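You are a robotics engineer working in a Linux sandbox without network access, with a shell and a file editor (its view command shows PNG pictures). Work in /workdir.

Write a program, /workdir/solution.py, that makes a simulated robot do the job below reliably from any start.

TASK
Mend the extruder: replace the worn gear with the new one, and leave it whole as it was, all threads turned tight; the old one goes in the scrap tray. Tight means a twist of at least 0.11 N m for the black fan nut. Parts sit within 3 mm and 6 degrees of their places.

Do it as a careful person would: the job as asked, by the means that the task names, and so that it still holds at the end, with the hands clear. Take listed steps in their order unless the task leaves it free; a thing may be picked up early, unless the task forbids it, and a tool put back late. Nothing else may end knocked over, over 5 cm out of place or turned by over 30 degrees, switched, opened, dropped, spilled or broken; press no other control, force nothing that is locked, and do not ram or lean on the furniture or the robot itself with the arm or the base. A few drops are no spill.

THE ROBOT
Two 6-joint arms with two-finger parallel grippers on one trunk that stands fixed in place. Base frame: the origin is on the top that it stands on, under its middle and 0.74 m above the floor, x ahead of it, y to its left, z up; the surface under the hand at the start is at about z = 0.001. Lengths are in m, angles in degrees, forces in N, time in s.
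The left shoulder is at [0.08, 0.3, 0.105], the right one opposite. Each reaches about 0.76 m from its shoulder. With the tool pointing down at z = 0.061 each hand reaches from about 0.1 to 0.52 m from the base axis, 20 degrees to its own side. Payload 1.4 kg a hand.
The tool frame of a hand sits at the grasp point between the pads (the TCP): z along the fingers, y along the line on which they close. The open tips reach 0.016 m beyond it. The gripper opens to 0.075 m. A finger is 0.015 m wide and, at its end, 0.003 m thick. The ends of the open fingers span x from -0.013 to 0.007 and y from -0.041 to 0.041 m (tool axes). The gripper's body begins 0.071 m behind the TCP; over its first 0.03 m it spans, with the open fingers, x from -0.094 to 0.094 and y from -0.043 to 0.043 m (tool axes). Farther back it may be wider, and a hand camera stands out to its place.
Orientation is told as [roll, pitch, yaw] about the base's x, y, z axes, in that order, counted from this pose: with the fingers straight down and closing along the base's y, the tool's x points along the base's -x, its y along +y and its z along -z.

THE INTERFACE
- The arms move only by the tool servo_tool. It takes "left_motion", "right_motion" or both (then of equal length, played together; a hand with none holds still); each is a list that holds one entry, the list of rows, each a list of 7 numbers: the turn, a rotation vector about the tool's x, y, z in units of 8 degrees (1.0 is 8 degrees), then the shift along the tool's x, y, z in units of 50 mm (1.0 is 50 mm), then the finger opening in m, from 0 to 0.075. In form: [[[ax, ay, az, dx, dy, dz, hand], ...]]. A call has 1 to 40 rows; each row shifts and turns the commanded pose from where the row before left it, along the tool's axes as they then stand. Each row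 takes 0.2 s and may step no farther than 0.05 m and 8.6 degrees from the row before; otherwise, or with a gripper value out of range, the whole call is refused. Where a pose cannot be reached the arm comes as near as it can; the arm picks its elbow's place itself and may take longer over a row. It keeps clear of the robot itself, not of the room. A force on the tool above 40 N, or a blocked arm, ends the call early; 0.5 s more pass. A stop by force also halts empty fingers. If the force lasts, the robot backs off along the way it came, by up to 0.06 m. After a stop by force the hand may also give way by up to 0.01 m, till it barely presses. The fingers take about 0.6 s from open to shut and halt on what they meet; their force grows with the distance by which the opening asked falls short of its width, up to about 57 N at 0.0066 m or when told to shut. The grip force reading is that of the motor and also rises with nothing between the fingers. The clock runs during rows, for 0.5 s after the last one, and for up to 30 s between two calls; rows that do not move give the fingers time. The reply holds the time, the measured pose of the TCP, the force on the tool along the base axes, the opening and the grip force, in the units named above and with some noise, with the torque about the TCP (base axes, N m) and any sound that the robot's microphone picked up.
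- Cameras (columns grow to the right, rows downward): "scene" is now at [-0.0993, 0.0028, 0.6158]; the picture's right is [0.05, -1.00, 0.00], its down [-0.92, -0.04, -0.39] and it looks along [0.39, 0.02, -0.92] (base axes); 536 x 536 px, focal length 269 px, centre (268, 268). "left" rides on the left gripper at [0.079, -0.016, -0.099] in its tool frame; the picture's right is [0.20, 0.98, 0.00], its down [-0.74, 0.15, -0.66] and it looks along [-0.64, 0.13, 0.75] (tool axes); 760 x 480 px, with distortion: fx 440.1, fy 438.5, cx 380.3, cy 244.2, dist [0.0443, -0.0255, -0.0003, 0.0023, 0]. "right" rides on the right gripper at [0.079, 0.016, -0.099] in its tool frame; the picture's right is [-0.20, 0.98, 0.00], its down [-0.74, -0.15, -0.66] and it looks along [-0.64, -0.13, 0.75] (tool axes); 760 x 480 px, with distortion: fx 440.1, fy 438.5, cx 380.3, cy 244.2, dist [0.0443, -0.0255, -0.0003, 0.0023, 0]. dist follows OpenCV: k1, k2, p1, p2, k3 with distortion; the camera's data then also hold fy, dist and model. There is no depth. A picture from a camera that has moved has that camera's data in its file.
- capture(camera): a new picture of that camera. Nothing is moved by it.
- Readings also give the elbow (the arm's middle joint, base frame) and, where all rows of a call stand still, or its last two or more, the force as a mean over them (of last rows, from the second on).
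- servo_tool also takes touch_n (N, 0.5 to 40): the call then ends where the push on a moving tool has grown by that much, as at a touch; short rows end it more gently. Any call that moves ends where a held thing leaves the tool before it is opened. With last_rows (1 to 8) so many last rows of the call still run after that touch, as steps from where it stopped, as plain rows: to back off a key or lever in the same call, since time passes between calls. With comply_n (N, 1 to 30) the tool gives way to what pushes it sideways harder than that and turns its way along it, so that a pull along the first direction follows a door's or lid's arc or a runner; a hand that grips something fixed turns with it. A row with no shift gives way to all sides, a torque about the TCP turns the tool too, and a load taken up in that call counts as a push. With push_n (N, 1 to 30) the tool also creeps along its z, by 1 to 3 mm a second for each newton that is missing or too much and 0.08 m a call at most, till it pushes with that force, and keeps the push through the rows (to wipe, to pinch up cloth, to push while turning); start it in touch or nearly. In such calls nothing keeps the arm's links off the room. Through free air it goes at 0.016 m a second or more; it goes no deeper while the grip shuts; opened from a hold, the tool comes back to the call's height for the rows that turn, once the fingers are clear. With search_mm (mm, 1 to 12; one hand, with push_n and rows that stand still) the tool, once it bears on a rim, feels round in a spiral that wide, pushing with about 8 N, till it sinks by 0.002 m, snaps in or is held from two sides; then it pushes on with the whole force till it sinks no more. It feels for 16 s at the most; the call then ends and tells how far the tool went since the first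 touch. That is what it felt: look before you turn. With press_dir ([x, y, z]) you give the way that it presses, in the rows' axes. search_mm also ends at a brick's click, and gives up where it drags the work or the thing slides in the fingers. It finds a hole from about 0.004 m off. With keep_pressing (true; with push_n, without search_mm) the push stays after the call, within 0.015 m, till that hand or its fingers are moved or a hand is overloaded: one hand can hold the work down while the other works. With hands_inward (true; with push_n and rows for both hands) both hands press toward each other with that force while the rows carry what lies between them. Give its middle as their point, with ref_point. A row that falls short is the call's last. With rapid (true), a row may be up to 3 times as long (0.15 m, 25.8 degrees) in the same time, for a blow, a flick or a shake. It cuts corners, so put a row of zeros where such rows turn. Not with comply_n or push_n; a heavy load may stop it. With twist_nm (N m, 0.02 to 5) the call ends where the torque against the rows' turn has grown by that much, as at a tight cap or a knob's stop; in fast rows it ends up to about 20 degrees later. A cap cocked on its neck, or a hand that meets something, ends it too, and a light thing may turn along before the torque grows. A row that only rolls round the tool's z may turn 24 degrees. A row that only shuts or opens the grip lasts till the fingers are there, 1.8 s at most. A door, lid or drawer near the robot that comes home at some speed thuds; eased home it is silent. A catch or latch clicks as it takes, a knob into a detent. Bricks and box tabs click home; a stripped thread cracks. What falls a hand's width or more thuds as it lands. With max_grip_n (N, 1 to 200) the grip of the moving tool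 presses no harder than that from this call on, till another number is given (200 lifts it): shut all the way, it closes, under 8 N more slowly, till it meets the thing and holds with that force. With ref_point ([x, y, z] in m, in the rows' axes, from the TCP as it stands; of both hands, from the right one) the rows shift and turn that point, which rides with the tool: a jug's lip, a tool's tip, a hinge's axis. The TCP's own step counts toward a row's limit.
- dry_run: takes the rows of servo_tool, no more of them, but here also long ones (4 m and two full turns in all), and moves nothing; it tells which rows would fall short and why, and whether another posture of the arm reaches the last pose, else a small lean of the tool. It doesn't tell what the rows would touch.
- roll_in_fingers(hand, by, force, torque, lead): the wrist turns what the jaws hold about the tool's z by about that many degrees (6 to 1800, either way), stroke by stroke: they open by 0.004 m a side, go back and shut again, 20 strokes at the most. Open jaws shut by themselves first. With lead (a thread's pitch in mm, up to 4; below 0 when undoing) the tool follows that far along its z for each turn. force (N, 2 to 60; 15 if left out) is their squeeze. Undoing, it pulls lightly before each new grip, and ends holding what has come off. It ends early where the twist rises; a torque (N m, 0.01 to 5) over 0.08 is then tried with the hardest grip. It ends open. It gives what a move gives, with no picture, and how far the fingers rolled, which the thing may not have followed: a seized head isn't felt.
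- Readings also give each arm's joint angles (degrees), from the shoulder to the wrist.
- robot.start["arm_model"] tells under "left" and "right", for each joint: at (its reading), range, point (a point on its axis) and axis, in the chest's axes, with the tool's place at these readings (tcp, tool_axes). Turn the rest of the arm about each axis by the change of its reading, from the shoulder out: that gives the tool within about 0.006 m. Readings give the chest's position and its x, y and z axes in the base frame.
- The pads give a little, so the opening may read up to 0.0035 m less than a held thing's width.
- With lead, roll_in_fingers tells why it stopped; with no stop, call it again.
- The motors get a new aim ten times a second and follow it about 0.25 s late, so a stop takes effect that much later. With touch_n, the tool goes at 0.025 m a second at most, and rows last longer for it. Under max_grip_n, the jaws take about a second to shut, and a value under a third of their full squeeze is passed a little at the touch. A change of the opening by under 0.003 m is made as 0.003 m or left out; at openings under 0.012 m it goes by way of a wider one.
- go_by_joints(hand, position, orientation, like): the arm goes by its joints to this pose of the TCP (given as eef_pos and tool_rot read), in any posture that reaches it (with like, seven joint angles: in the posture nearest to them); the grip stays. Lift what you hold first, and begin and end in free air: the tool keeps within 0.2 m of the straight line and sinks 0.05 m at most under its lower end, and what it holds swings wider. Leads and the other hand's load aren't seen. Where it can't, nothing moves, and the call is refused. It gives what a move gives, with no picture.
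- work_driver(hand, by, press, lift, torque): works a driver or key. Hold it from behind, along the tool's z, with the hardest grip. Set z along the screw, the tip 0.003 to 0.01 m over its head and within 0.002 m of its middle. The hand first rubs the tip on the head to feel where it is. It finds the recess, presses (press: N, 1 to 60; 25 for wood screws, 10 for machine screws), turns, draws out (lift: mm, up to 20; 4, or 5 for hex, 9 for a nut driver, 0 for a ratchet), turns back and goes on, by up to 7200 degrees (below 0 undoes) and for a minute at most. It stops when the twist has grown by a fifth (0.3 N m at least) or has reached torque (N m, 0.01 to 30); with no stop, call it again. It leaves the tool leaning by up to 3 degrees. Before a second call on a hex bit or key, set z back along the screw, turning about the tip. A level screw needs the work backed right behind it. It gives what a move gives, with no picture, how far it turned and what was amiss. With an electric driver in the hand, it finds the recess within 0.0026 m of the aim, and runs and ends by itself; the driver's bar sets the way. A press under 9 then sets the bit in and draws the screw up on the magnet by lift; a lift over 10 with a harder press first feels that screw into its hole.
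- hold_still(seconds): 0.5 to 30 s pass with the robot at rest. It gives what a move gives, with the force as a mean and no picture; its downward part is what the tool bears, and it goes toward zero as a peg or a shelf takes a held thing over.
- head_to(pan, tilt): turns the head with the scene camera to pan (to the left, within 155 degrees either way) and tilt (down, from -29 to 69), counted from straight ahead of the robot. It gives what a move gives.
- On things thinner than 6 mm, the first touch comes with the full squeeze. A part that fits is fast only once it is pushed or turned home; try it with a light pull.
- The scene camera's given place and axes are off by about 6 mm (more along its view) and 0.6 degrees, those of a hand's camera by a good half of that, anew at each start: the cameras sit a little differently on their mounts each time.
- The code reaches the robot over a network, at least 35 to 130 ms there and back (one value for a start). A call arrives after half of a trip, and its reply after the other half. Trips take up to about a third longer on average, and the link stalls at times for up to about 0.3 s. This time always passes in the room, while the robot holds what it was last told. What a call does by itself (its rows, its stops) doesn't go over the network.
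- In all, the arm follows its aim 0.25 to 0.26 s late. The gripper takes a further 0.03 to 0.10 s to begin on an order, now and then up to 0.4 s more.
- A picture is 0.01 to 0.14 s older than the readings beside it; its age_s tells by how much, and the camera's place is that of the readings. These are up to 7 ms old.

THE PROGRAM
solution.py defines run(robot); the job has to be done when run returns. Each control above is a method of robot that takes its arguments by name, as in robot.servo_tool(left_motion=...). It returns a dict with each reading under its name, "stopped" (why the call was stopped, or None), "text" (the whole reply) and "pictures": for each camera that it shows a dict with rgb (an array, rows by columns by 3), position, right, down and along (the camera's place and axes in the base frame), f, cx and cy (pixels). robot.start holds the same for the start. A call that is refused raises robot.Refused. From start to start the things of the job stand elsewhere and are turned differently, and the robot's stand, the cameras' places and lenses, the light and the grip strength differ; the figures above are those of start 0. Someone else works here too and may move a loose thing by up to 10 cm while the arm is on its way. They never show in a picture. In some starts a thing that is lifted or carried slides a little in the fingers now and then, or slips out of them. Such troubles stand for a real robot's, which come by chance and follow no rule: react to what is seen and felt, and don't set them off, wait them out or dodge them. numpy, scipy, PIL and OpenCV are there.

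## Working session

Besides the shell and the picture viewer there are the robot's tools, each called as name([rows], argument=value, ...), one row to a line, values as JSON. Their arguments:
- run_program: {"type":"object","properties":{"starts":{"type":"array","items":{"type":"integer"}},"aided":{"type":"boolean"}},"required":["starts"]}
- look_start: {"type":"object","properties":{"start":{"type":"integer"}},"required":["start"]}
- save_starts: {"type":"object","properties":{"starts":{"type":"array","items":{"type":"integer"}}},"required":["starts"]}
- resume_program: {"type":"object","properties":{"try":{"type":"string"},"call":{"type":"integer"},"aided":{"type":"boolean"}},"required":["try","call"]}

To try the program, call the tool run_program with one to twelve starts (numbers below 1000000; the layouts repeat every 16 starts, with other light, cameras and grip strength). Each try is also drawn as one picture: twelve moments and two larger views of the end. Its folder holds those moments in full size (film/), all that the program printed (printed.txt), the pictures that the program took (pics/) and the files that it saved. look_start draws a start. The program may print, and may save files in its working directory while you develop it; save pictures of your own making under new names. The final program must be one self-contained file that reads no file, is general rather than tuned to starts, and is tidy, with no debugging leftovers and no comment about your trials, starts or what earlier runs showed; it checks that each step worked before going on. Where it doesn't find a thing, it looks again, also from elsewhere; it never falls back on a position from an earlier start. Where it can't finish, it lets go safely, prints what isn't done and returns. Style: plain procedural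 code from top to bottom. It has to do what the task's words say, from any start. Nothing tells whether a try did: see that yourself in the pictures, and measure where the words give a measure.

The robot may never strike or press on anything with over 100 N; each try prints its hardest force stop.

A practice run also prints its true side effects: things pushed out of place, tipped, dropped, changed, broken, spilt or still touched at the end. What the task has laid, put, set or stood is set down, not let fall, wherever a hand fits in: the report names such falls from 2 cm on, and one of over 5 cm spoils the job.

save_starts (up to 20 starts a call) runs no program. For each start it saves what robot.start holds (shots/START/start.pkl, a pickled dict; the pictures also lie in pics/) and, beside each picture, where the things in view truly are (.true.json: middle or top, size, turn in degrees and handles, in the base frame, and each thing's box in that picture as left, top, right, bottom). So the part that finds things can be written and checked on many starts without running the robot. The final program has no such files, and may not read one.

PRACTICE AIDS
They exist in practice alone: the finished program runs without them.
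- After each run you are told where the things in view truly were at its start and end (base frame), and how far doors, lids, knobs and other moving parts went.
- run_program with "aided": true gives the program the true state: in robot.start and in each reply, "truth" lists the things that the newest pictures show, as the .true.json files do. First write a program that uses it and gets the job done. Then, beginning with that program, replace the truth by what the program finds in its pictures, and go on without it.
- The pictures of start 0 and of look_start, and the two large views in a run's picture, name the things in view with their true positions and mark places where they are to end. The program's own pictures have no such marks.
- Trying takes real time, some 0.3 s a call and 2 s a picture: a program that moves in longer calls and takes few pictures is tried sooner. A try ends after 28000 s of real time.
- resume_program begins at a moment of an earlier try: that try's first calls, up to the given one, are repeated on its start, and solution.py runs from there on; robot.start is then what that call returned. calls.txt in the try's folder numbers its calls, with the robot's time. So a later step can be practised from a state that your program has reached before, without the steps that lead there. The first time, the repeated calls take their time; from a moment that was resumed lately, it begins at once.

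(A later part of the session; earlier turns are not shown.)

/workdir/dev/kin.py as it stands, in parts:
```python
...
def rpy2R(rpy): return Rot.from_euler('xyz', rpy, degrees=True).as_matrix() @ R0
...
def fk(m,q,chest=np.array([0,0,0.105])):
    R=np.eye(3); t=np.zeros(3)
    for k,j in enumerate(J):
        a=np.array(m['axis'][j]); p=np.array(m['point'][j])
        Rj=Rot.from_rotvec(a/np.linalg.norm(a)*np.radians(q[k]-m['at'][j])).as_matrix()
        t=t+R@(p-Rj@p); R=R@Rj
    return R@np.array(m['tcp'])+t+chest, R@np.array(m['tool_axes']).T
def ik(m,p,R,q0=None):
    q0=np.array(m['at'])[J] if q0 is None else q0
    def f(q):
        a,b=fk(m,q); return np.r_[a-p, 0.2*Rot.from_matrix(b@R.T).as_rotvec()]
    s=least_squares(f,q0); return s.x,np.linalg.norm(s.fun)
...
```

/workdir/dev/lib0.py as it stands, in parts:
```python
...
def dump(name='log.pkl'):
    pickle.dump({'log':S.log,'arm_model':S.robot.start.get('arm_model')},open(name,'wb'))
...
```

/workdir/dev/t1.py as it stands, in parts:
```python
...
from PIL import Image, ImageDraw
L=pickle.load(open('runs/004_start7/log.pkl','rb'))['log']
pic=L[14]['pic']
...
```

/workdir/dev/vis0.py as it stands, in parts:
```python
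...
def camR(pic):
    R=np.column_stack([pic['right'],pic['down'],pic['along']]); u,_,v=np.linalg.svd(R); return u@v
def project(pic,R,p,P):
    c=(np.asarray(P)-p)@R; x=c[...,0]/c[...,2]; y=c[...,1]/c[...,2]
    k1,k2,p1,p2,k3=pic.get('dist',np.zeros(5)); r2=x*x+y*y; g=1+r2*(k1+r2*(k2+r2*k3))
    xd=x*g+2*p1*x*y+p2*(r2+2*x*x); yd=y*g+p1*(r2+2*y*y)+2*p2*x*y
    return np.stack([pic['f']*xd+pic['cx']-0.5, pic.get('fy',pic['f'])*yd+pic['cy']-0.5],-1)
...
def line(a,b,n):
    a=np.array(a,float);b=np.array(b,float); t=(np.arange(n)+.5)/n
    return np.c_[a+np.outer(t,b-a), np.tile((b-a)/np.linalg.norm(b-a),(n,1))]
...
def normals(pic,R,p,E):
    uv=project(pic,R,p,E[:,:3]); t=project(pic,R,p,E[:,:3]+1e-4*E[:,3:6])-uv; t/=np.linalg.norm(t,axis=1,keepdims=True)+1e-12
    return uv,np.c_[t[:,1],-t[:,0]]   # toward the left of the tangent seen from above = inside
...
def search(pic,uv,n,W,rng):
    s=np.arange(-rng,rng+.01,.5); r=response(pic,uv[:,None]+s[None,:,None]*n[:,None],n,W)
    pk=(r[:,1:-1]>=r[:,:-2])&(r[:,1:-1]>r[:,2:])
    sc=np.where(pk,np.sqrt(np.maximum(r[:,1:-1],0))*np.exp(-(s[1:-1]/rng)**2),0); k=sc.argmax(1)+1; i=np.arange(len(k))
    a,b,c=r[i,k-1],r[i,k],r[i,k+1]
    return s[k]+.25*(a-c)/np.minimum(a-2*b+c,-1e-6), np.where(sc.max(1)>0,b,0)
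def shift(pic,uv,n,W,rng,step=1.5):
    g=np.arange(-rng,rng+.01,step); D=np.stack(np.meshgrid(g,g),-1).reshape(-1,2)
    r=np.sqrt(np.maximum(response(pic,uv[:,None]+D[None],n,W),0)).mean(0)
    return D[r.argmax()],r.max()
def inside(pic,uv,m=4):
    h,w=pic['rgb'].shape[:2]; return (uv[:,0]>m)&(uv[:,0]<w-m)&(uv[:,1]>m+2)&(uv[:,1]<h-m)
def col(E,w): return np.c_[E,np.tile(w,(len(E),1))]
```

```bash
cd /workdir; cat > dev/fing.py <<'EOF'
import sys,json; sys.path.insert(0,'dev')
from vis0 import *
from kin import rpy2R
from PIL import Image, ImageDraw
from scipy.optimize import least_squares
def load(f):
    p=json.load(open(f+'.json')); p={k:(np.array(v) if isinstance(v,list) else v) for k,v in p.items()}; p['rgb']=np.array(Image.open(f+'.png').convert('RGB')); return p
def mount(s,h):
    p=np.array(s[h+'_eef_pos']); R=rpy2R(s[h+'_tool_rot']); pic=s['pictures'][h]
    return R.T@camR(pic), R.T@(pic['position']-p)
SS=[pickle.load(open(f'shots/{i}/start.pkl','rb')) for i in range(16)]
if __name__=='__main__':
  for h in ('left','right'):
    M=[mount(s,h) for s in SS]; Rm=Rot.from_matrix([m[0] for m in M]).mean()
    print(h,Rm.as_matrix().T,np.mean([m[1] for m in M],0))
    for m in M: print('  ',np.round(m[1]*1000,1),np.round(np.degrees((Rot.from_matrix(m[0])*Rm.inv()).as_rotvec()),2))
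  W=Image.new('RGB',(1600,1200))
  for i,s in enumerate(SS):
    im=Image.fromarray(s['pictures']['left']['rgb']); W.paste(im.crop((200,130,600,280)),(400*(i%4),150*(i//4)))
    im=Image.fromarray(s['pictures']['right']['rgb'][:,::-1]); W.paste(im.crop((200,130,600,280)),(400*(i%4),600+150*(i//4)))
  W.save('pics/m.png')
EOF
python3 dev/fing.py
```

```text
left [[ 0.2029  0.9792 -0.0002]
 [-0.7382  0.1528 -0.657 ]
 [-0.6433  0.1335  0.7539]] [ 0.079  -0.0166 -0.0999]
   [  79.7  -16.8 -100. ] [0.04 0.03 0.02]
   [  79.3  -17.1 -100.1] [-0.08 -0.01 -0.07]
   [ 78.8 -16.  -99.7] [ 0.02 -0.   -0.01]
   [ 79.3 -16.7 -99.9] [-0.01  0.02 -0.07]
   [ 78.8 -16.4 -99.9] [-0.04 -0.02  0.07]
   [  78.6  -16.8 -100. ] [ 0.04  0.04 -0.05]
   [  78.3  -16.9 -100.3] [0.   0.03 0.04]
   [ 77.2 -16.3 -98.1] [ 0.03 -0.05  0.13]
   [  79.   -16.9 -100.4] [-0.    0.05  0.01]
   [  79.4  -17.  -100. ] [ 0.01 -0.04  0.04]
   [  79.3  -15.8 -100.2] [ 0.13 -0.08 -0.1 ]
   [ 79.4 -16.9 -99.9] [-0.05  0.05  0.01]
   [  79.8  -16.6 -100.2] [-0.02  0.06  0.04]
   [  79.   -16.8 -100.1] [-0.03 -0.08  0.05]
   [  78.9  -17.  -100.1] [-0.06 -0.07 -0.02]
   [  79.6  -16.1 -100.1] [ 0.01  0.06 -0.09]
right [[-0.2027  0.9792 -0.0003]
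 [-0.7385 -0.153  -0.6566]
 [-0.6431 -0.1329  0.7542]] [ 0.079   0.0162 -0.0996]
   [ 79.4  16.4 -99.6] [0.03 0.03 0.11]
   [ 79.1  15.9 -99.6] [-0.08 -0.02 -0.08]
   [ 78.9  16.3 -99.3] [ 0.    0.04 -0.06]
   [ 79.2  16.4 -99.6] [ 0.04  0.01 -0.01]
   [ 78.7  16.4 -99.3] [-0.03 -0.05  0.02]
   [ 78.9  16.2 -99.6] [ 0.05  0.04 -0.12]
   [ 79.2  16.2 -99.5] [ 0.02 -0.06 -0.02]
   [ 79.1  16.2 -99.7] [-0.07 -0.09  0.1 ]
   [ 78.1  15.7 -98.5] [ 0.01 -0.06  0.01]
   [ 79.1  16.2 -99.9] [0.03 0.   0.07]
   [ 79.1  16.7 -99.8] [ 0.1  -0.05 -0.1 ]
   [ 78.9  16.1 -99.5] [-0.04  0.02  0.04]
   [ 79.2  16.5 -99.9] [0.05 0.08 0.01]
   [ 78.9  16.4 -99.7] [ 0.01 -0.04  0.13]
   [ 78.8  16.  -99.7] [-0.08  0.03  0.04]
   [ 79.1  16.2 -99.6] [-0.06  0.11 -0.12]
```

View /workdir/pics/m.png

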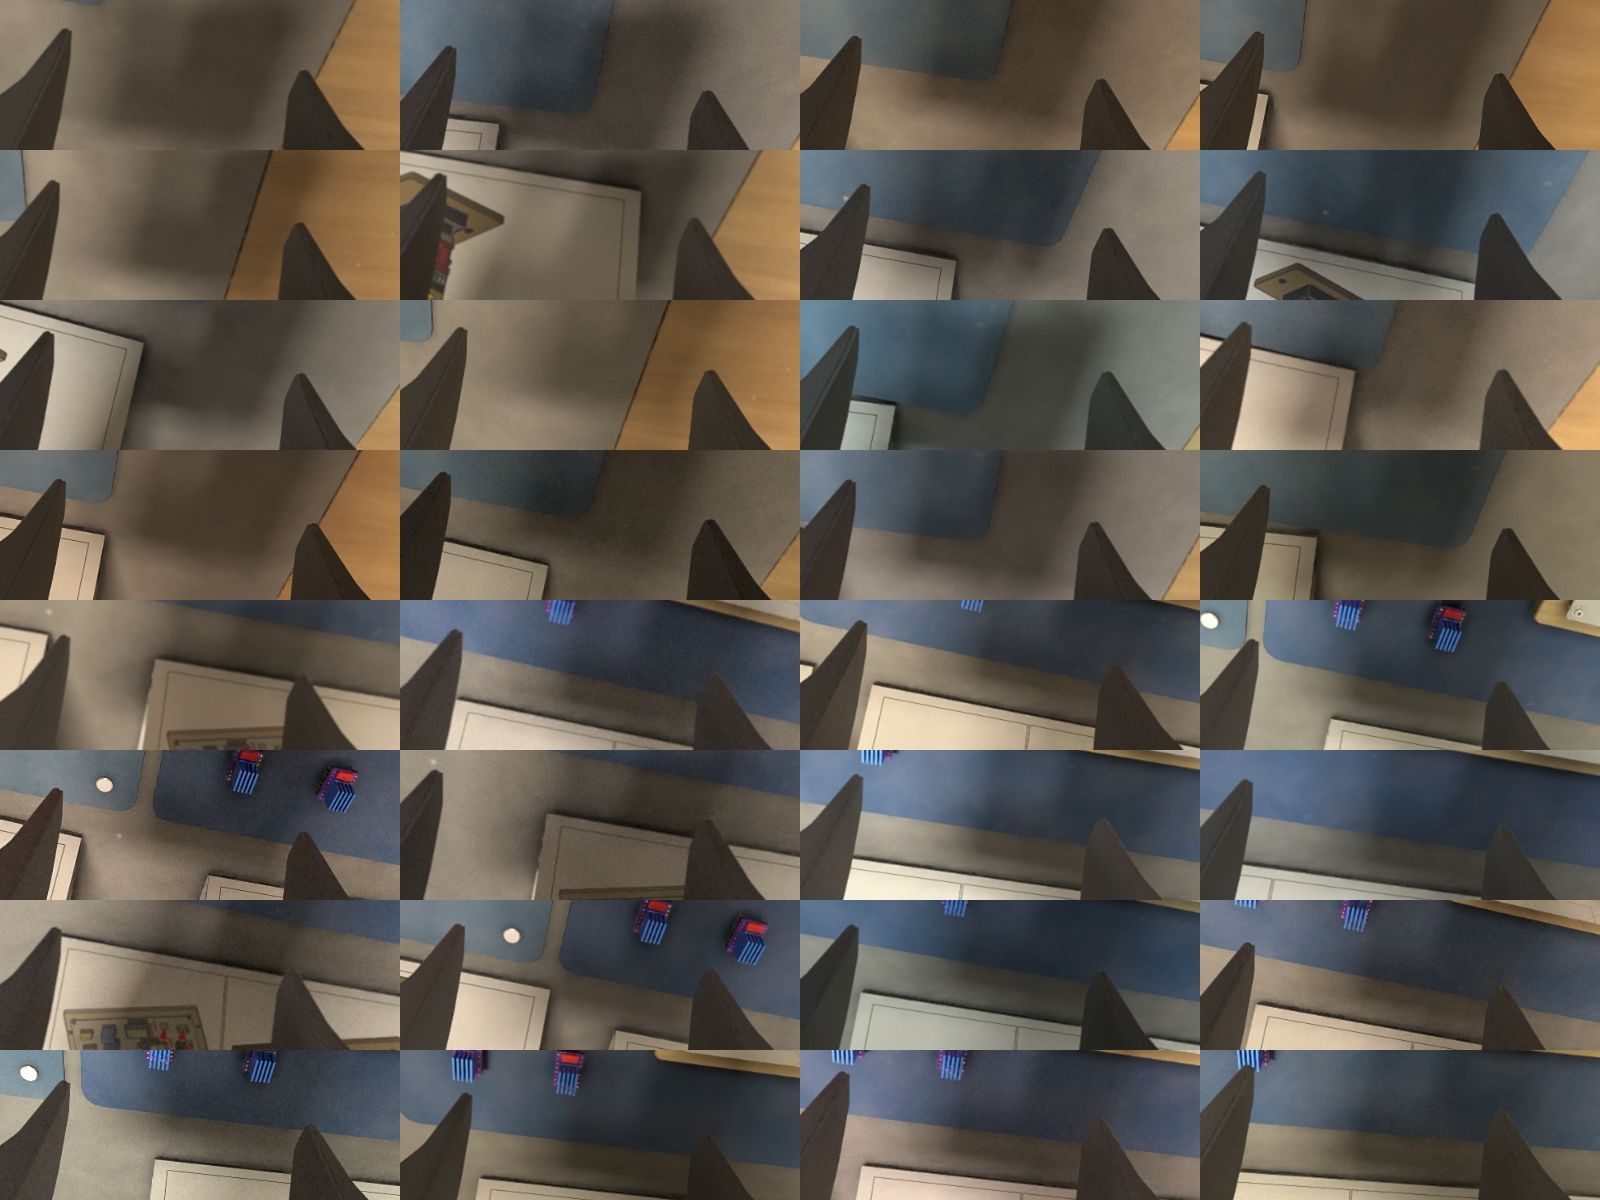

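```bash
cd /workdir; cat > dev/fing2.py <<'EOF'
import sys; sys.path.insert(0,'dev')
from fing import *
Rn=np.array([[0.2028,0.9792,-0.0002],[-0.7384,0.1529,-0.6568],[-0.6432,0.1332,0.7540]]).T; u,_,v=np.linalg.svd(Rn); Rn=u@v; pn=np.array([.079,-.0164,-.0998])
views=[(load(f'runs/003_start0/pics/{k}_left'),g,0) for k,g in (('129',.06),('131',.045),('133',.03),('135',.02))]+[(load(f'runs/002_start0/pics/{k}_left'),.075,0) for k in('003','005','025','030')]
pic=views[0][0]
def tri(a,b,s):
    f=lambda P:np.r_[project(pic,Rn,pn,P+[0,s*.0375,0])-a,project(pic,Rn,pn,P+[0,s*.0225,0])-b]
    return least_squares(f,np.zeros(3)).x
# polylines, finger on the left of travel in the picture
poly=[(-1,[((38,366),(132,375)),((60,330),(146,343)),((140,269),(215,278)),((219,209),(283,215)),((241,187),(298,192)),((263,161),(312,170))]),
      (-1,[((263,160),(312,169)),((271,161),(319,171))]),
      (-1,[((271,163),(319,173)),((269,188),(318,196)),((264,216),(313,222)),((251,280),(300,287)),((235,355),(283,362)),((217,443),(266,450))]),
      (1,[((476,415),(431,408)),((480,335),(437,328)),((484,270),(443,262)),((487,240),(447,232)),((493,215),(453,207)),((497,204),(456,196))]),
      (1,[((499,201),(457,194)),((508,202),(465,194))]),
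      (1,[((510,205),(467,197)),((526,232),(480,222)),((543,260),(493,248)),((600,318),(546,312)),((657,378),(600,380)),((700,465),(631,460))])]
V=[np.array([tri(np.array(a),np.array(b),s) for a,b in pl]) for s,pl in poly]; sg=[s for s,_ in poly]
cnt=np.cumsum([0]+[len(v) for v in V]); v=np.vstack(V).ravel()*1000; v0=v.copy()
def edges(v,g):
    V=v.reshape(-1,3)/1000; out=[]
    for k,s in enumerate(sg):
        P=V[cnt[k]:cnt[k+1]]+[0,s*g/2,0]
        out+=[line(a,b,8 if len(P)>2 else 4) for a,b in zip(P,P[1:])]
    return col(np.vstack(out),[0,0,0])
def cam(x): return Rot.from_rotvec(x[3:]/100).as_matrix()@Rn, pn+x[:3]/1000
def mirror(p):
    q=dict(p); q['rgb']=np.ascontiguousarray(p['rgb'][:,::-1]); q['cx']=760-p['cx']; q['dist']=p['dist']*[1,1,1,-1,1]; return q
for i in range(1,16): views.append((SS[i]['pictures']['left'],SS[i]['left_grip_width'],i))
for i in range(16): views.append((mirror(SS[i]['pictures']['right']),SS[i]['right_grip_width'],16+i))
for k,g in (('143',.075),('145',.045),('147',.02)): views.append((mirror(load(f'runs/003_start0/pics/{k}_right')),g,16))
L7=pickle.load(open('runs/004_start7/log.pkl','rb'))['log']
views+=[(L7[k]['pic'],.0749,7) for k in (3,11,14)]
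X=np.zeros((32,6)); pri=np.array([.3,.3,.3,1.,1.,1.])
done={0}
for pic,g,c in views:
    if c in done: continue
    done.add(c); E=edges(v,g); uv,n=normals(pic,*cam(X[c]),E); top=uv[:,1]<300
    d,_=shift(pic,uv[top],n[top],E[top,6:],30)
    X[c]=least_squares(lambda x:np.r_[(project(pic,*cam(x),E[top,:3])-uv[top]-d).ravel()*.1,x*pri],X[c]).x
    for rng in (14,10,7,5,3):
        uv,n=normals(pic,*cam(X[c]),E); ok=inside(pic,uv); o,w=search(pic,uv,n,E[:,6:],rng); t=uv+o[:,None]*n; w=np.clip(w/3,0,1)*ok
        X[c]=least_squares(lambda x:np.r_[((project(pic,*cam(x),E[:,:3])-t)*n).sum(1)*w,x*pri*.3],X[c],loss='cauchy',f_scale=rng/4).x
for it,rng in enumerate([5,4,3,3,2.5,2.5,2,2]):
    A=[];b=[]
    for pic,g,c in views:
        E=edges(v,g); R,p=cam(X[c]); uv,n=normals(pic,R,p,E); o,w=search(pic,uv,n,E[:,6:],rng); w=np.clip(w/4,0,1)/np.sqrt(1+(o/(rng/4))**2)*inside(pic,uv)*(2 if g<.07 else 1)
        a=np.zeros((len(E),len(v)+X.size))
        for k in range(len(v)): a[:,k]=((project(pic,R,p,edges(v+.01*np.eye(len(v))[k],g)[:,:3])-uv)*n).sum(1)/.01
        for k in range(6): a[:,len(v)+6*c+k]=((project(pic,*cam(X[c]+.01*np.eye(6)[k]),E[:,:3])-uv)*n).sum(1)/.01
        A.append(a*w[:,None]); b.append(o*w)
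    A=np.vstack(A);b=np.concatenate(b); P=np.r_[np.full(len(v),.1),np.tile(pri,32)*.3]**2
    d=np.linalg.solve(A.T@A+np.diag(P),A.T@b-P*np.r_[v-v0,X.ravel()]); v+=d[:len(v)]; X+=d[len(v):].reshape(-1,6); print(it,np.sqrt((b**2).mean()))
for k in range(6): print(sg[k],v.reshape(-1,3)[cnt[k]:cnt[k+1]].round(1).tolist())
Y=np.c_[X[:,:3],np.degrees(X[:,3:]/100)]; print(Y.round(2)); print(Y[:16].mean(0),Y[16:].mean(0),Y.std(0))
pickle.dump((v,cnt,sg,X),open('dev/fing.pkl','wb'))
W=Image.new('RGB',(1520,960))
for j,k in enumerate((1,4,12,30)):
    pic,g,c=views[k]; im=Image.fromarray(pic['rgb']); d=ImageDraw.Draw(im)
    for u in project(pic,*cam(X[c]),edges(v,g)[:,:3]): d.point(tuple(np.round(u)),fill=(0,255,0))
    W.paste(im,(760*(j%2),480*(j//2)))
W.save('pics/m.png')
EOF
time python3 dev/fing2.py
```

```text
0 0.8552497153905362
1 0.5405024901405642
2 0.3163546742886541
3 0.3064172696138808
4 0.2639059380443308
5 0.2632240518528623
6 0.2253579407376097
7 0.2261312357291126
-1 [[5.0, -23.2, -56.4], [4.9, -23.3, -51.5], [4.7, -16.6, -34.9], [5.0, -6.0, -9.6], [4.7, -2.0, 15.0], [4.7, -0.9, 19.0]]
-1 [[3.5, 1.4, 18.5], [1.9, 1.9, 19.5]]
-1 [[3.5, 1.5, 16.8], [-3.8, 1.9, 14.3], [-16.2, 1.8, 2.2], [-21.5, 1.4, -1.6], [-42.1, -0.2, -20.4], [-60.1, -1.2, -41.7]]
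1 [[-48.3, 3.7, -27.2], [-32.1, 2.6, -9.1], [-18.9, 1.5, 4.9], [-7.4, 1.5, 18.0], [-6.0, 1.5, 18.9], [-1.6, 1.5, 18.9]]
1 [[-0.9, 1.2, 23.4], [1.9, 0.7, 20.5]]
1 [[4.6, 3.8, 19.5], [4.4, 7.9, -1.0], [4.4, 9.3, -8.4], [4.8, 20.8, -36.2], [2.4, 27.1, -43.9], [3.5, 26.3, -60.8]]
[[ 1.52  0.7  -2.33  0.55 -0.17  0.39]
 [-1.31 -0.9   5.54 -0.72  1.45 -0.7 ]
 [ 1.38  2.94  2.25  0.76 -0.02  0.27]
 [ 1.65  2.73 -1.07  0.61  0.    0.45]
 [ 0.47  3.52  1.56  0.5  -0.24  0.47]
 [ 3.55 -5.36  1.77 -2.35 -1.79 -1.68]
 [ 0.48  0.36  1.23  0.78  0.15  0.09]
 [ 1.3   2.18 -5.37  0.36 -0.21  0.08]
 [-1.21  5.13  4.09  0.6  -0.03  0.85]
 [-1.71  1.2   2.55  0.52 -0.24  0.55]
 [-3.31  1.95  5.12  0.4  -0.16 -0.14]
 [-4.59  4.5   5.26  0.63  0.05 -0.13]
 [-2.56  0.48  4.91  0.4  -0.17  0.22]
 [-6.83 -2.63 -1.74 -2.37  2.09 -1.59]
 [ 0.27  4.56  0.32  0.47  0.13  0.36]
 [ 1.1  -0.46  1.73  0.37 -0.05  0.05]
 [ 2.86  0.63 -1.84  0.43  0.04  0.6 ]
 [ 1.26  4.41  1.74  1.08 -0.76  1.  ]
 [-4.76  0.18  4.79  0.38 -0.42  0.41]
 [ 1.01  3.08  4.34  0.59  0.01  0.63]
 [ 1.32  1.29  4.02  0.54 -0.16  0.11]
 [-7.29 -2.87 -4.13 -3.16  2.64 -2.11]
 [-1.25  2.51 -0.01  0.72  0.02  0.16]
 [-2.95  3.89  6.39  0.6   0.01  0.13]
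 [ 3.55  3.67 -3.91  0.54 -0.48  0.33]
 [-3.94  0.94  2.8   0.42  0.22  0.28]
 [-1.32  3.44  2.53  0.89 -0.33 -0.03]
 [ 0.28  2.48  7.04  0.32  0.19  0.16]
 [-1.28  0.13  1.55  0.64  0.22  0.38]
 [ 3.12 -1.26  0.52  0.28  0.34  0.36]
 [-3.31  5.2   4.15  0.55 -0.27  0.18]
 [-4.81  3.78  1.99  0.33 -0.17  0.07]]
[-0.6121  1.3044  1.6135  0.0938  0.0498 -0.0281] [-1.0953  1.9694  1.9986  0.3215  0.0689  0.1653] [2.8776 2.459  3.0946 0.9597 0.7569 0.6748]
real	0m19.757s
user	0m20.001s
sys	0m0.897s
```

```bash
cd /workdir; python3 - <<'EOF'
s=open('dev/fing2.py').read()
a=s.index('def tri('); b=s.index('def cam(')
new='''ZF=np.array([16,14,8,0,-6,-12,-18,-30,-42,-54.]); ZB=np.array([16,14,10,4,-2,-10,-20,-30,-40.])
v0=np.r_[[2.,3.2,4.3,6,7,8,10.3,15.3,20.3,25], [5.,5.],  [-5,-7,-10,-15,-20,-28,-38,-48,-58.], [0,0,0,0,0,.5,1,1.5,2.]]; v=v0.copy()
def curves(v):
    F=np.c_[v[10]+(v[11]-v[10])*(16-ZF)/70,v[:10],ZF]; B=np.c_[v[12:21],v[21:30],ZB]; return F/1000,B/1000
def edges(v,g):
    F,B=curves(v); out=[]
    for s in(-1,1):
        T=np.array([F[0],[F[0,0],B[0,1],F[0,2]]]) 
        for k,P in enumerate((F,B,np.array([F[0]*[1,0,1]+[-.001,0,0],B[0]]))):
            if s<0 and k>0 and g<.044: continue
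            P=P*[1,s,1]+[0,s*g/2,0]
            if k==2:
                if s<0: P=np.array([F[0],F[0]*[1,0,1]+[-.002,0,0]])*[1,s,1]+[0,s*g/2,0]; continue
                P=np.array([F[0],B[0]])*[1,s,1]+[0,s*g/2,0]; continue
            out+=[line(a,b,max(2,int(np.linalg.norm(a-b)/.0025)) if 0 else 4) for a,b in zip(P,P[1:])]
    return col(np.vstack(out),[0,0,0])
'''
s=s[:a]+new+s[b:]
s=s.replace("done={0}","done=set()").replace("top=uv[:,1]<300","top=uv[:,1]<330").replace("E[top,6:],30)","E[top,6:],36)").replace("*.1,x*pri]","*.1,x*pri*[1,1,1,3,3,3]]").replace("x*pri*.3],X[c]","x*pri*[1,1,1,3,3,3]*rng/4],X[c]")
s=s.replace("for k in range(6): print(sg[k],v.reshape(-1,3)[cnt[k]:cnt[k+1]].round(1).tolist())","print([(c*1000).round(2).tolist() for c in curves(v)])").replace("pickle.dump((v,cnt,sg,X)","pickle.dump((v,X)")
s=s.replace("P=np.r_[np.full(len(v),.1),np.tile(pri,32)*.3]**2","P=np.r_[np.full(len(v),.1),np.tile(pri,32)*.3]**2; P[21:23]=100")
open('dev/fing3.py','w').write(s)
EOF
time python3 dev/fing3.py
```

```text
0 0.6542456886201413
1 0.29660207041325715
2 0.24459496868525246
3 0.24842620860027306
4 0.22497516308205515
5 0.21156034410454264
6 0.1838706562614277
7 0.18569197094323037
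[[[4.54, -2.79, 16.0], [4.55, 2.79, 14.0], [4.58, 3.88, 8.0], [4.62, 5.3, 0.0], [4.65, 6.37, -6.0], [4.68, 7.42, -12.0], [4.71, 9.72, -18.0], [4.77, 14.77, -30.0], [4.83, 19.77, -42.0], [4.89, 24.79, -54.0]], [[19.32, 0.1, 16.0], [-6.56, 0.01, 14.0], [-10.22, 0.02, 10.0], [-15.78, 0.03, 4.0], [-21.01, 0.15, -2.0], [-28.47, 0.73, -10.0], [-37.56, 1.37, -20.0], [-46.58, 1.98, -30.0], [-55.7, 2.63, -40.0]]]
[[ 1.61 -1.92 -5.94  0.08 -0.27  0.21]
 [-1.14 -1.19  5.96 -0.28  0.43 -0.26]
 [ 1.67  0.61 -1.19  0.29 -0.24  0.19]
 [ 2.    0.24 -4.46  0.12 -0.26  0.33]
 [ 0.63  1.17 -1.87  0.03 -0.39  0.38]
 [-3.21  4.56 -0.34  0.21  0.09  0.2 ]
 [ 0.77 -2.08 -2.25  0.32 -0.06 -0.04]
 [ 1.5  -0.3  -8.88 -0.09 -0.38 -0.04]
 [-0.99  2.75  0.71  0.11 -0.23  0.75]
 [-1.42 -1.04 -0.95  0.09 -0.44  0.49]
 [-3.02 -0.34  1.68 -0.05 -0.38 -0.23]
 [-4.38  2.34  1.88  0.18 -0.12 -0.16]
 [-2.18 -1.98  1.49 -0.07 -0.46  0.08]
 [-6.45  1.51  5.51 -0.02 -0.31 -0.02]
 [ 0.54  2.28 -3.04  0.02 -0.09  0.3 ]
 [ 1.3  -2.89 -1.81 -0.08 -0.22 -0.08]
 [ 2.91 -1.92 -5.34 -0.08 -0.04  0.46]
 [-4.38 -0.8   3.52  0.11  0.04  0.46]
 [-4.61 -2.28  1.29 -0.11 -0.57  0.27]
 [ 1.25  0.74  0.93  0.12 -0.19  0.54]
 [ 1.5  -1.12  0.49  0.06 -0.32 -0.  ]
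 [-5.28  1.08 -3.07 -1.64  0.95 -0.38]
 [-0.97 -0.16 -3.39  0.19 -0.23 -0.02]
 [-2.95  1.61  2.94  0.12 -0.04  0.05]
 [ 3.54  1.13 -7.41  0.04 -0.54  0.2 ]
 [-3.8  -1.46 -0.8  -0.07  0.1   0.18]
 [-1.18  1.17 -0.93  0.44 -0.46 -0.1 ]
 [ 0.46  0.37  3.59 -0.11  0.04  0.13]
 [-0.89 -2.09 -1.92  0.23 -0.03  0.32]
 [ 3.15 -3.51 -3.16 -0.14  0.32  0.3 ]
 [-3.2   2.98  0.67  0.07 -0.38  0.14]
 [-4.69  1.68 -1.54 -0.09 -0.25  0.06]]
[-0.7983  0.2332 -0.8444  0.0538 -0.2089  0.1308] [-1.1966 -0.1617 -0.8833 -0.0542 -0.0995  0.1629] [2.7035 1.8911 3.3902 0.3305 0.302  0.2487]
real	0m14.044s
user	0m14.523s
sys	0m0.667s
```

View /workdir/pics/m.png

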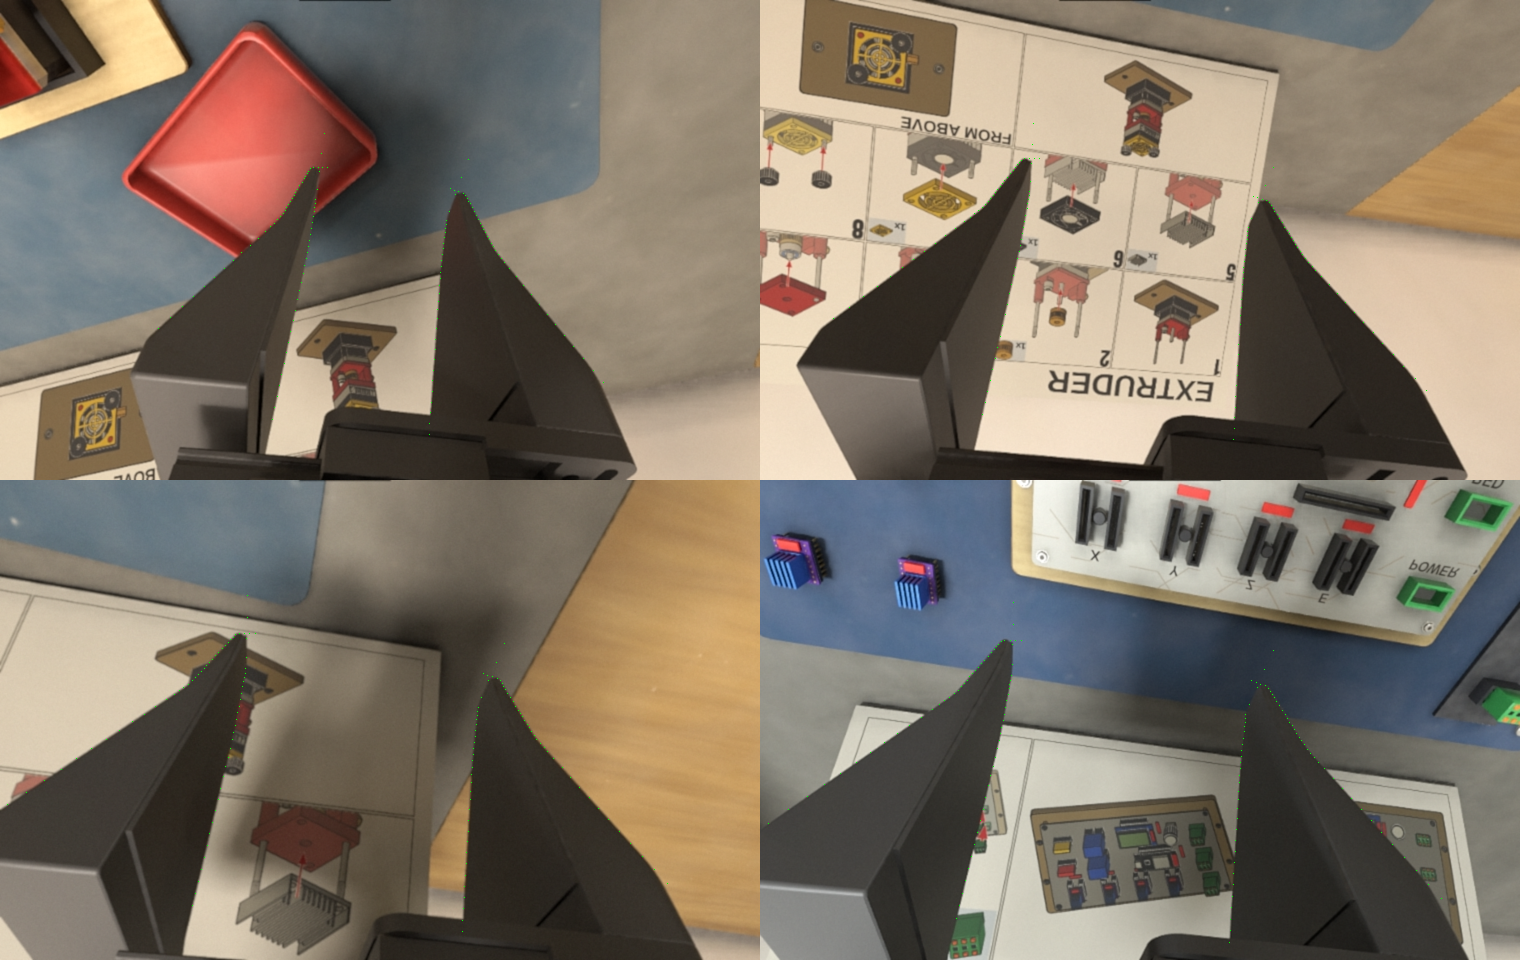

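```bash
cd /workdir; python3 - <<'EOF'
s=open('dev/fing3.py').read()
a=s.index('ZF='); b=s.index('def cam(')
new='''ZF=np.array([15.2,-11,-53.]); ZB=np.array([15.2,11,-1,-39.])
v0=np.r_[[2.7,7.4,24.8], [5.6,5.9],  [-5.3,-9.2,-20,-54.7], [2.6], 16., 0.]; v=v0.copy()
def curves(v):
    F=np.c_[v[3]+(v[4]-v[3])*(16-ZF)/70,v[:3],ZF]; B=np.c_[v[5:9],[0,0,0,v[9]],ZB]; return F/1000,B/1000
def edges(v,g):
    F,B=curves(v); out=[]
    for s in(-1,1):
        o=np.array([0,s*g/2,0]); m=np.array([1,s,1])
        out+=[line(a*m+o,b*m+o,n) for a,b,n in ((F[0],F[1],14),(F[1],F[2],20))]
        if s>0 or g>.044: out+=[line(a*m+o,b*m+o,n) for a,b,n in ((B[0],B[1],3),(B[1],B[2],8),(B[2],B[3],20))]
        t=np.array([[.0053,.0005,v[10]/1000],[.0053,.002,v[10]/1000]]); out.append(line(t[0]*m+o,t[1]*m+o,3))
        if s>0: t=np.array([[.004,0,v[10]/1000],[-.004,0,v[10]/1000]]); out.append(line(t[0]*m+o,t[1]*m+o,5))
    return col(np.vstack(out),[0,0,0])
'''
s=s[:a]+new+s[b:]
s=s.replace("; P[21:23]=100","; P[3]=1e3; P[10]=1e3").replace("pickle.dump((v,X)","print(v);pickle.dump((v,X)").replace("print(Y.round(2));","print(Y[[0,7,16,23]].round(2));")
open('dev/fing4.py','w').write(s)
EOF
python3 dev/fing4.py
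cat > dev/kfit2.py <<'EOF'
import sys; sys.path.insert(0,'dev')
from vis0 import *
from kin import fk, ik, rpy2R, J
from scipy.optimize import least_squares
D=pickle.load(open('dev/ba7.pkl','rb')); L=D['L']; h=L[0]['cam']; m=D['arm_model'][h]
Rn=np.array([[0.2028,0.9792,-0.0002],[-0.7384,0.1529,-0.6568],[-0.6432,0.1332,0.7540]]).T; u,_,v=np.linalg.svd(Rn); Rn=u@v; pn=np.array([.079,-.0164,-.0998])
x=pickle.load(open('dev/fing.pkl','rb'))[1][7]; Rm=Rot.from_rotvec(x[3:]/100).as_matrix()@Rn; pm=pn+x[:3]/1000
M=[(rpy2R(l['read'][h+'_tool_rot']).T@camR(l['pic']), rpy2R(l['read'][h+'_tool_rot']).T@(l['pic']['position']-l['read'][h+'_eef_pos'])) for l in L]
Rr=Rot.from_matrix([a for a,b in M]).mean().as_matrix(); pr=np.median([b for a,b in M],0)
Q=[];DQ=[];TT=[]
for l in L:
    R=camR(l['pic'])@Rr.T; p=l['pic']['position']-R@pr; q,_=ik(m,p,R,np.array(l['read'][h+'_joint angles'])[J])
    Rt=l['R']@Rm.T; pt=l['p']-Rt@pm; qt,_=ik(m,pt,Rt,q); Q.append(q); DQ.append(qt-q); TT.append((pt,Rt))
    print(q.round(1),(qt-q).round(2),((pt-p)*1000).round(1), np.sign(q-Q[-2]).astype(int) if len(Q)>1 else '')
Q=np.array(Q)
def res(x,full=False):
    out=[]
    for i,(q,(pt,Rt)) in enumerate(zip(Q,TT)):
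        dq=x[:6].copy(); 
        if len(x)>12: dq+=x[12:18]*(np.clip((q-Q[i-1])/1,-1,1) if i else 0)
        if len(x)>18:
            a,b=fk(m,q); r=np.hypot(a[0]-.06,a[1]-.3)-.25; dq[1]+=x[18]*np.sin(np.radians(q[1])); dq[2]+=x[19]*(np.sin(np.radians(q[1]+q[2]))-1); dq[3]+=x[20]*np.sin(np.radians(q[1]+q[2]+q[3]))
        a,b=fk(m,q+dq); a=a+x[6:9]/1000+b@x[9:12]/1000
        out.append(np.r_[(a-pt)*1000,np.degrees(Rot.from_matrix(b@Rt.T).as_rotvec())*2])
    out=np.array(out)
    return out if full else np.r_[out.ravel(),x[:6]*.03,x[6:9]*PB,x[9:12]*PT,x[12:]*.1]
for n,PB,PT in ((12,10,10),(12,.1,10),(12,.1,.1),(18,10,10),(18,.1,10),(21,10,10),(21,.1,10)):
    s=least_squares(res,np.zeros(n)); o=res(s.x,True); o[:,3:]/=2
    print(n,PB,PT,'dq',s.x[:6].round(2),'base',s.x[6:9].round(2),'tool',s.x[9:12].round(2),s.x[12:].round(2)); print('    rms',np.sqrt((o**2).mean(0)).round(2))
EOF
python3 dev/kfit2.py
```

```text
0 0.3474820031954314
1 0.27838189230816046
2 0.2433836254262566
3 0.24230198927001362
4 0.2182229715485069
5 0.21784119894465084
6 0.19859184473668853
7 0.19855961660112245
[[[5.57, 2.76, 15.2], [5.63, 7.5, -11.0], [5.73, 25.19, -53.0]], [[-6.06, 0.0, 15.2], [-10.12, 0.0, 11.0], [-19.95, 0.0, -1.0], [-55.27, 2.66, -39.0]]]
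[[ 2.62 -2.05 -3.94  0.03 -0.4   0.16]
 [ 2.44 -0.51 -7.   -0.15 -0.44 -0.11]
 [ 3.97 -1.98 -3.31 -0.12 -0.2   0.44]
 [-1.99  1.38  4.76  0.04 -0.12 -0.02]]
[ 0.1287 -0.0267  1.0245 -0.0148 -0.2742  0.0375] [-0.3409 -0.2687  1.649  -0.0086 -0.2816  0.095 ] [2.8181 2.035  3.6271 0.1579 0.2335 0.241 ]
[  2.7635   7.4971  25.1878   5.5668   5.7347  -6.0553 -10.1222 -19.9518 -55.2719   2.6586  15.9999   0.    ]
[24.8 10.9 84.6 84.8 89.8 24.7] [-0.51  1.42 -1.56  2.04 -0.29  0.35] [-0.6  1.8  0.9] 
[21.4  7.4 88.7 83.9 90.1 51.1] [-0.44  1.41 -1.49  1.95 -0.27  0.32] [-0.5  1.5  0.6] [-1 -1  1 -1  1  1]
[19.7  2.7 93.9 83.5 90.2 79.8] [-0.56  1.33 -1.33  1.82 -0.34  0.3 ] [-0.3  1.9  0.3] [-1 -1  1 -1  1  1]
[ 19.5  -1.2  97.8  83.3  90.  104.7] [-0.79  1.18 -1.04  1.56 -0.29  0.29] [ 0.2  3.1 -0.6] [-1 -1  1 -1 -1  1]
[28.5 11.  84.2 84.3 90.  -1.2] [-0.76  1.38 -1.49  2.07 -0.1   0.46] [-0.4  3.6  0.8] [ 1  1 -1  1  1 -1]
[ 32.5  10.5  85.2  84.6  90.1 -27.1] [-0.76  1.34 -1.4   2.05  0.01  0.48] [-0.5  4.3  0.6] [ 1 -1  1  1  1 -1]
[ 35.6   7.   89.2  83.9  90.  -54.7] [-0.75  1.19 -1.14  1.86  0.07  0.46] [-0.6  4.8  0.1] [ 1 -1  1 -1 -1 -1]
[ 37.6   0.4  96.4  83.5  90.3 -97.8] [-0.87  1.02 -0.86  1.69  0.05  0.26] [-0.4  5.8 -0.7] [ 1 -1  1 -1  1 -1]
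[ 37.3 -11.  105.8  65.5  93.  -53.2] [-0.86  0.93 -0.52  1.75 -0.11  0.19] [-1.8  6.  -3.1] [-1 -1  1 -1  1  1]
[ 29.5  -8.8 102.4  66.1  90.2  -0.9] [-0.57  1.15 -0.87  1.9  -0.23  0.19] [-2.3  3.4 -1.8] [-1  1 -1  1 -1  1]
[ 20.  -12.2 106.6  65.9  86.7  50.7] [-0.64  1.04 -0.74  1.68 -0.46  0.02] [-2.1  2.5 -1.7] [-1 -1  1 -1 -1  1]
[28.6 -9.  94.  69.9 90.  -1.2] [-0.54  0.87 -0.54  1.78 -0.05  0.43] [-2.8  3.9 -2.9] [ 1  1 -1  1  1 -1]
[ 28.8  -7.5 102.6  74.8  90.1  -1.1] [-0.7   1.17 -0.92  1.81 -0.2   0.21] [-1.9  3.4 -0.2] [1 1 1 1 1 1]
[29.2 19.4 76.1 84.5 90.1 -0.9] [-0.76  1.54 -1.91  2.29 -0.15  0.33] [0.2 3.8 0.7] [ 1  1 -1  1 -1  1]
[24.4 11.  84.9 84.4 89.8 24.4] [-0.5   1.44 -1.61  2.12 -0.21  0.3 ] [-0.7  2.1  1. ] [-1 -1  1 -1 -1  1]
[ 40.8 -21.6 130.2  52.2 106.2  38.2] [-1.46  1.22 -0.65  1.47 -0.84 -0.35] [-1.   5.2 -2.2] [ 1 -1  1 -1  1  1]
12 10 10 dq [-0.72  1.13 -1.    1.8  -0.22  0.32] base [ 0.04 -0.01  0.  ] tool [ 0.07 -0.05 -0.02] []
    rms [0.91 1.04 0.96 0.15 0.16 0.19]
12 0.1 10 dq [-0.08  0.04 -0.54  2.48 -0.19  0.91] base [ 6.6   0.16 -2.8 ] tool [ 0.02 -0.02 -0.02] []
    rms [0.87 0.53 0.2  0.18 0.16 0.18]
12 0.1 0.1 dq [-0.35  0.05  0.01  1.93 -0.19  0.62] base [ 6.13 -0.85 -4.67] tool [ 0.14 -0.41 -4.35] []
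    rms [0.37 0.47 0.21 0.15 0.16 0.18]
18 10 10 dq [-0.71  1.12 -0.99  1.8  -0.22  0.32] base [ 0.04 -0.01  0.  ] tool [ 0.03 -0.05 -0.02] [-0.16 -0.03 -0.02 -0.02  0.01 -0.  ]
    rms [0.88 0.83 0.97 0.15 0.17 0.12]
18 0.1 10 dq [-0.06  0.13 -0.69  2.55 -0.19  0.94] base [ 6.3   0.42 -3.14] tool [ 0.01 -0.02 -0.02] [-0.09 -0.02 -0.04 -0.07 -0.03 -0.03]
    rms [0.84 0.48 0.19 0.19 0.16 0.11]
21 10 10 dq [-0.69  1.21 -1.11  1.7  -0.2   0.35] base [ 0.02  0.   -0.  ] tool [ 0.02 -0.05 -0.  ] [-0.17  0.03  0.03  0.02  0.02 -0.03 -0.78 -1.04  1.25]
    rms [0.45 0.66 0.37 0.23 0.21 0.13]
21 0.1 10 dq [-0.15  0.04 -0.35  2.13 -0.18  0.86] base [ 6.28 -0.18 -1.81] tool [ 0.   -0.03 -0.  ] [-0.09  0.02  0.02 -0.02 -0.04 -0.06  0.19 -1.23  1.2 ]
    rms [0.25 0.36 0.18 0.15 0.14 0.11]
```

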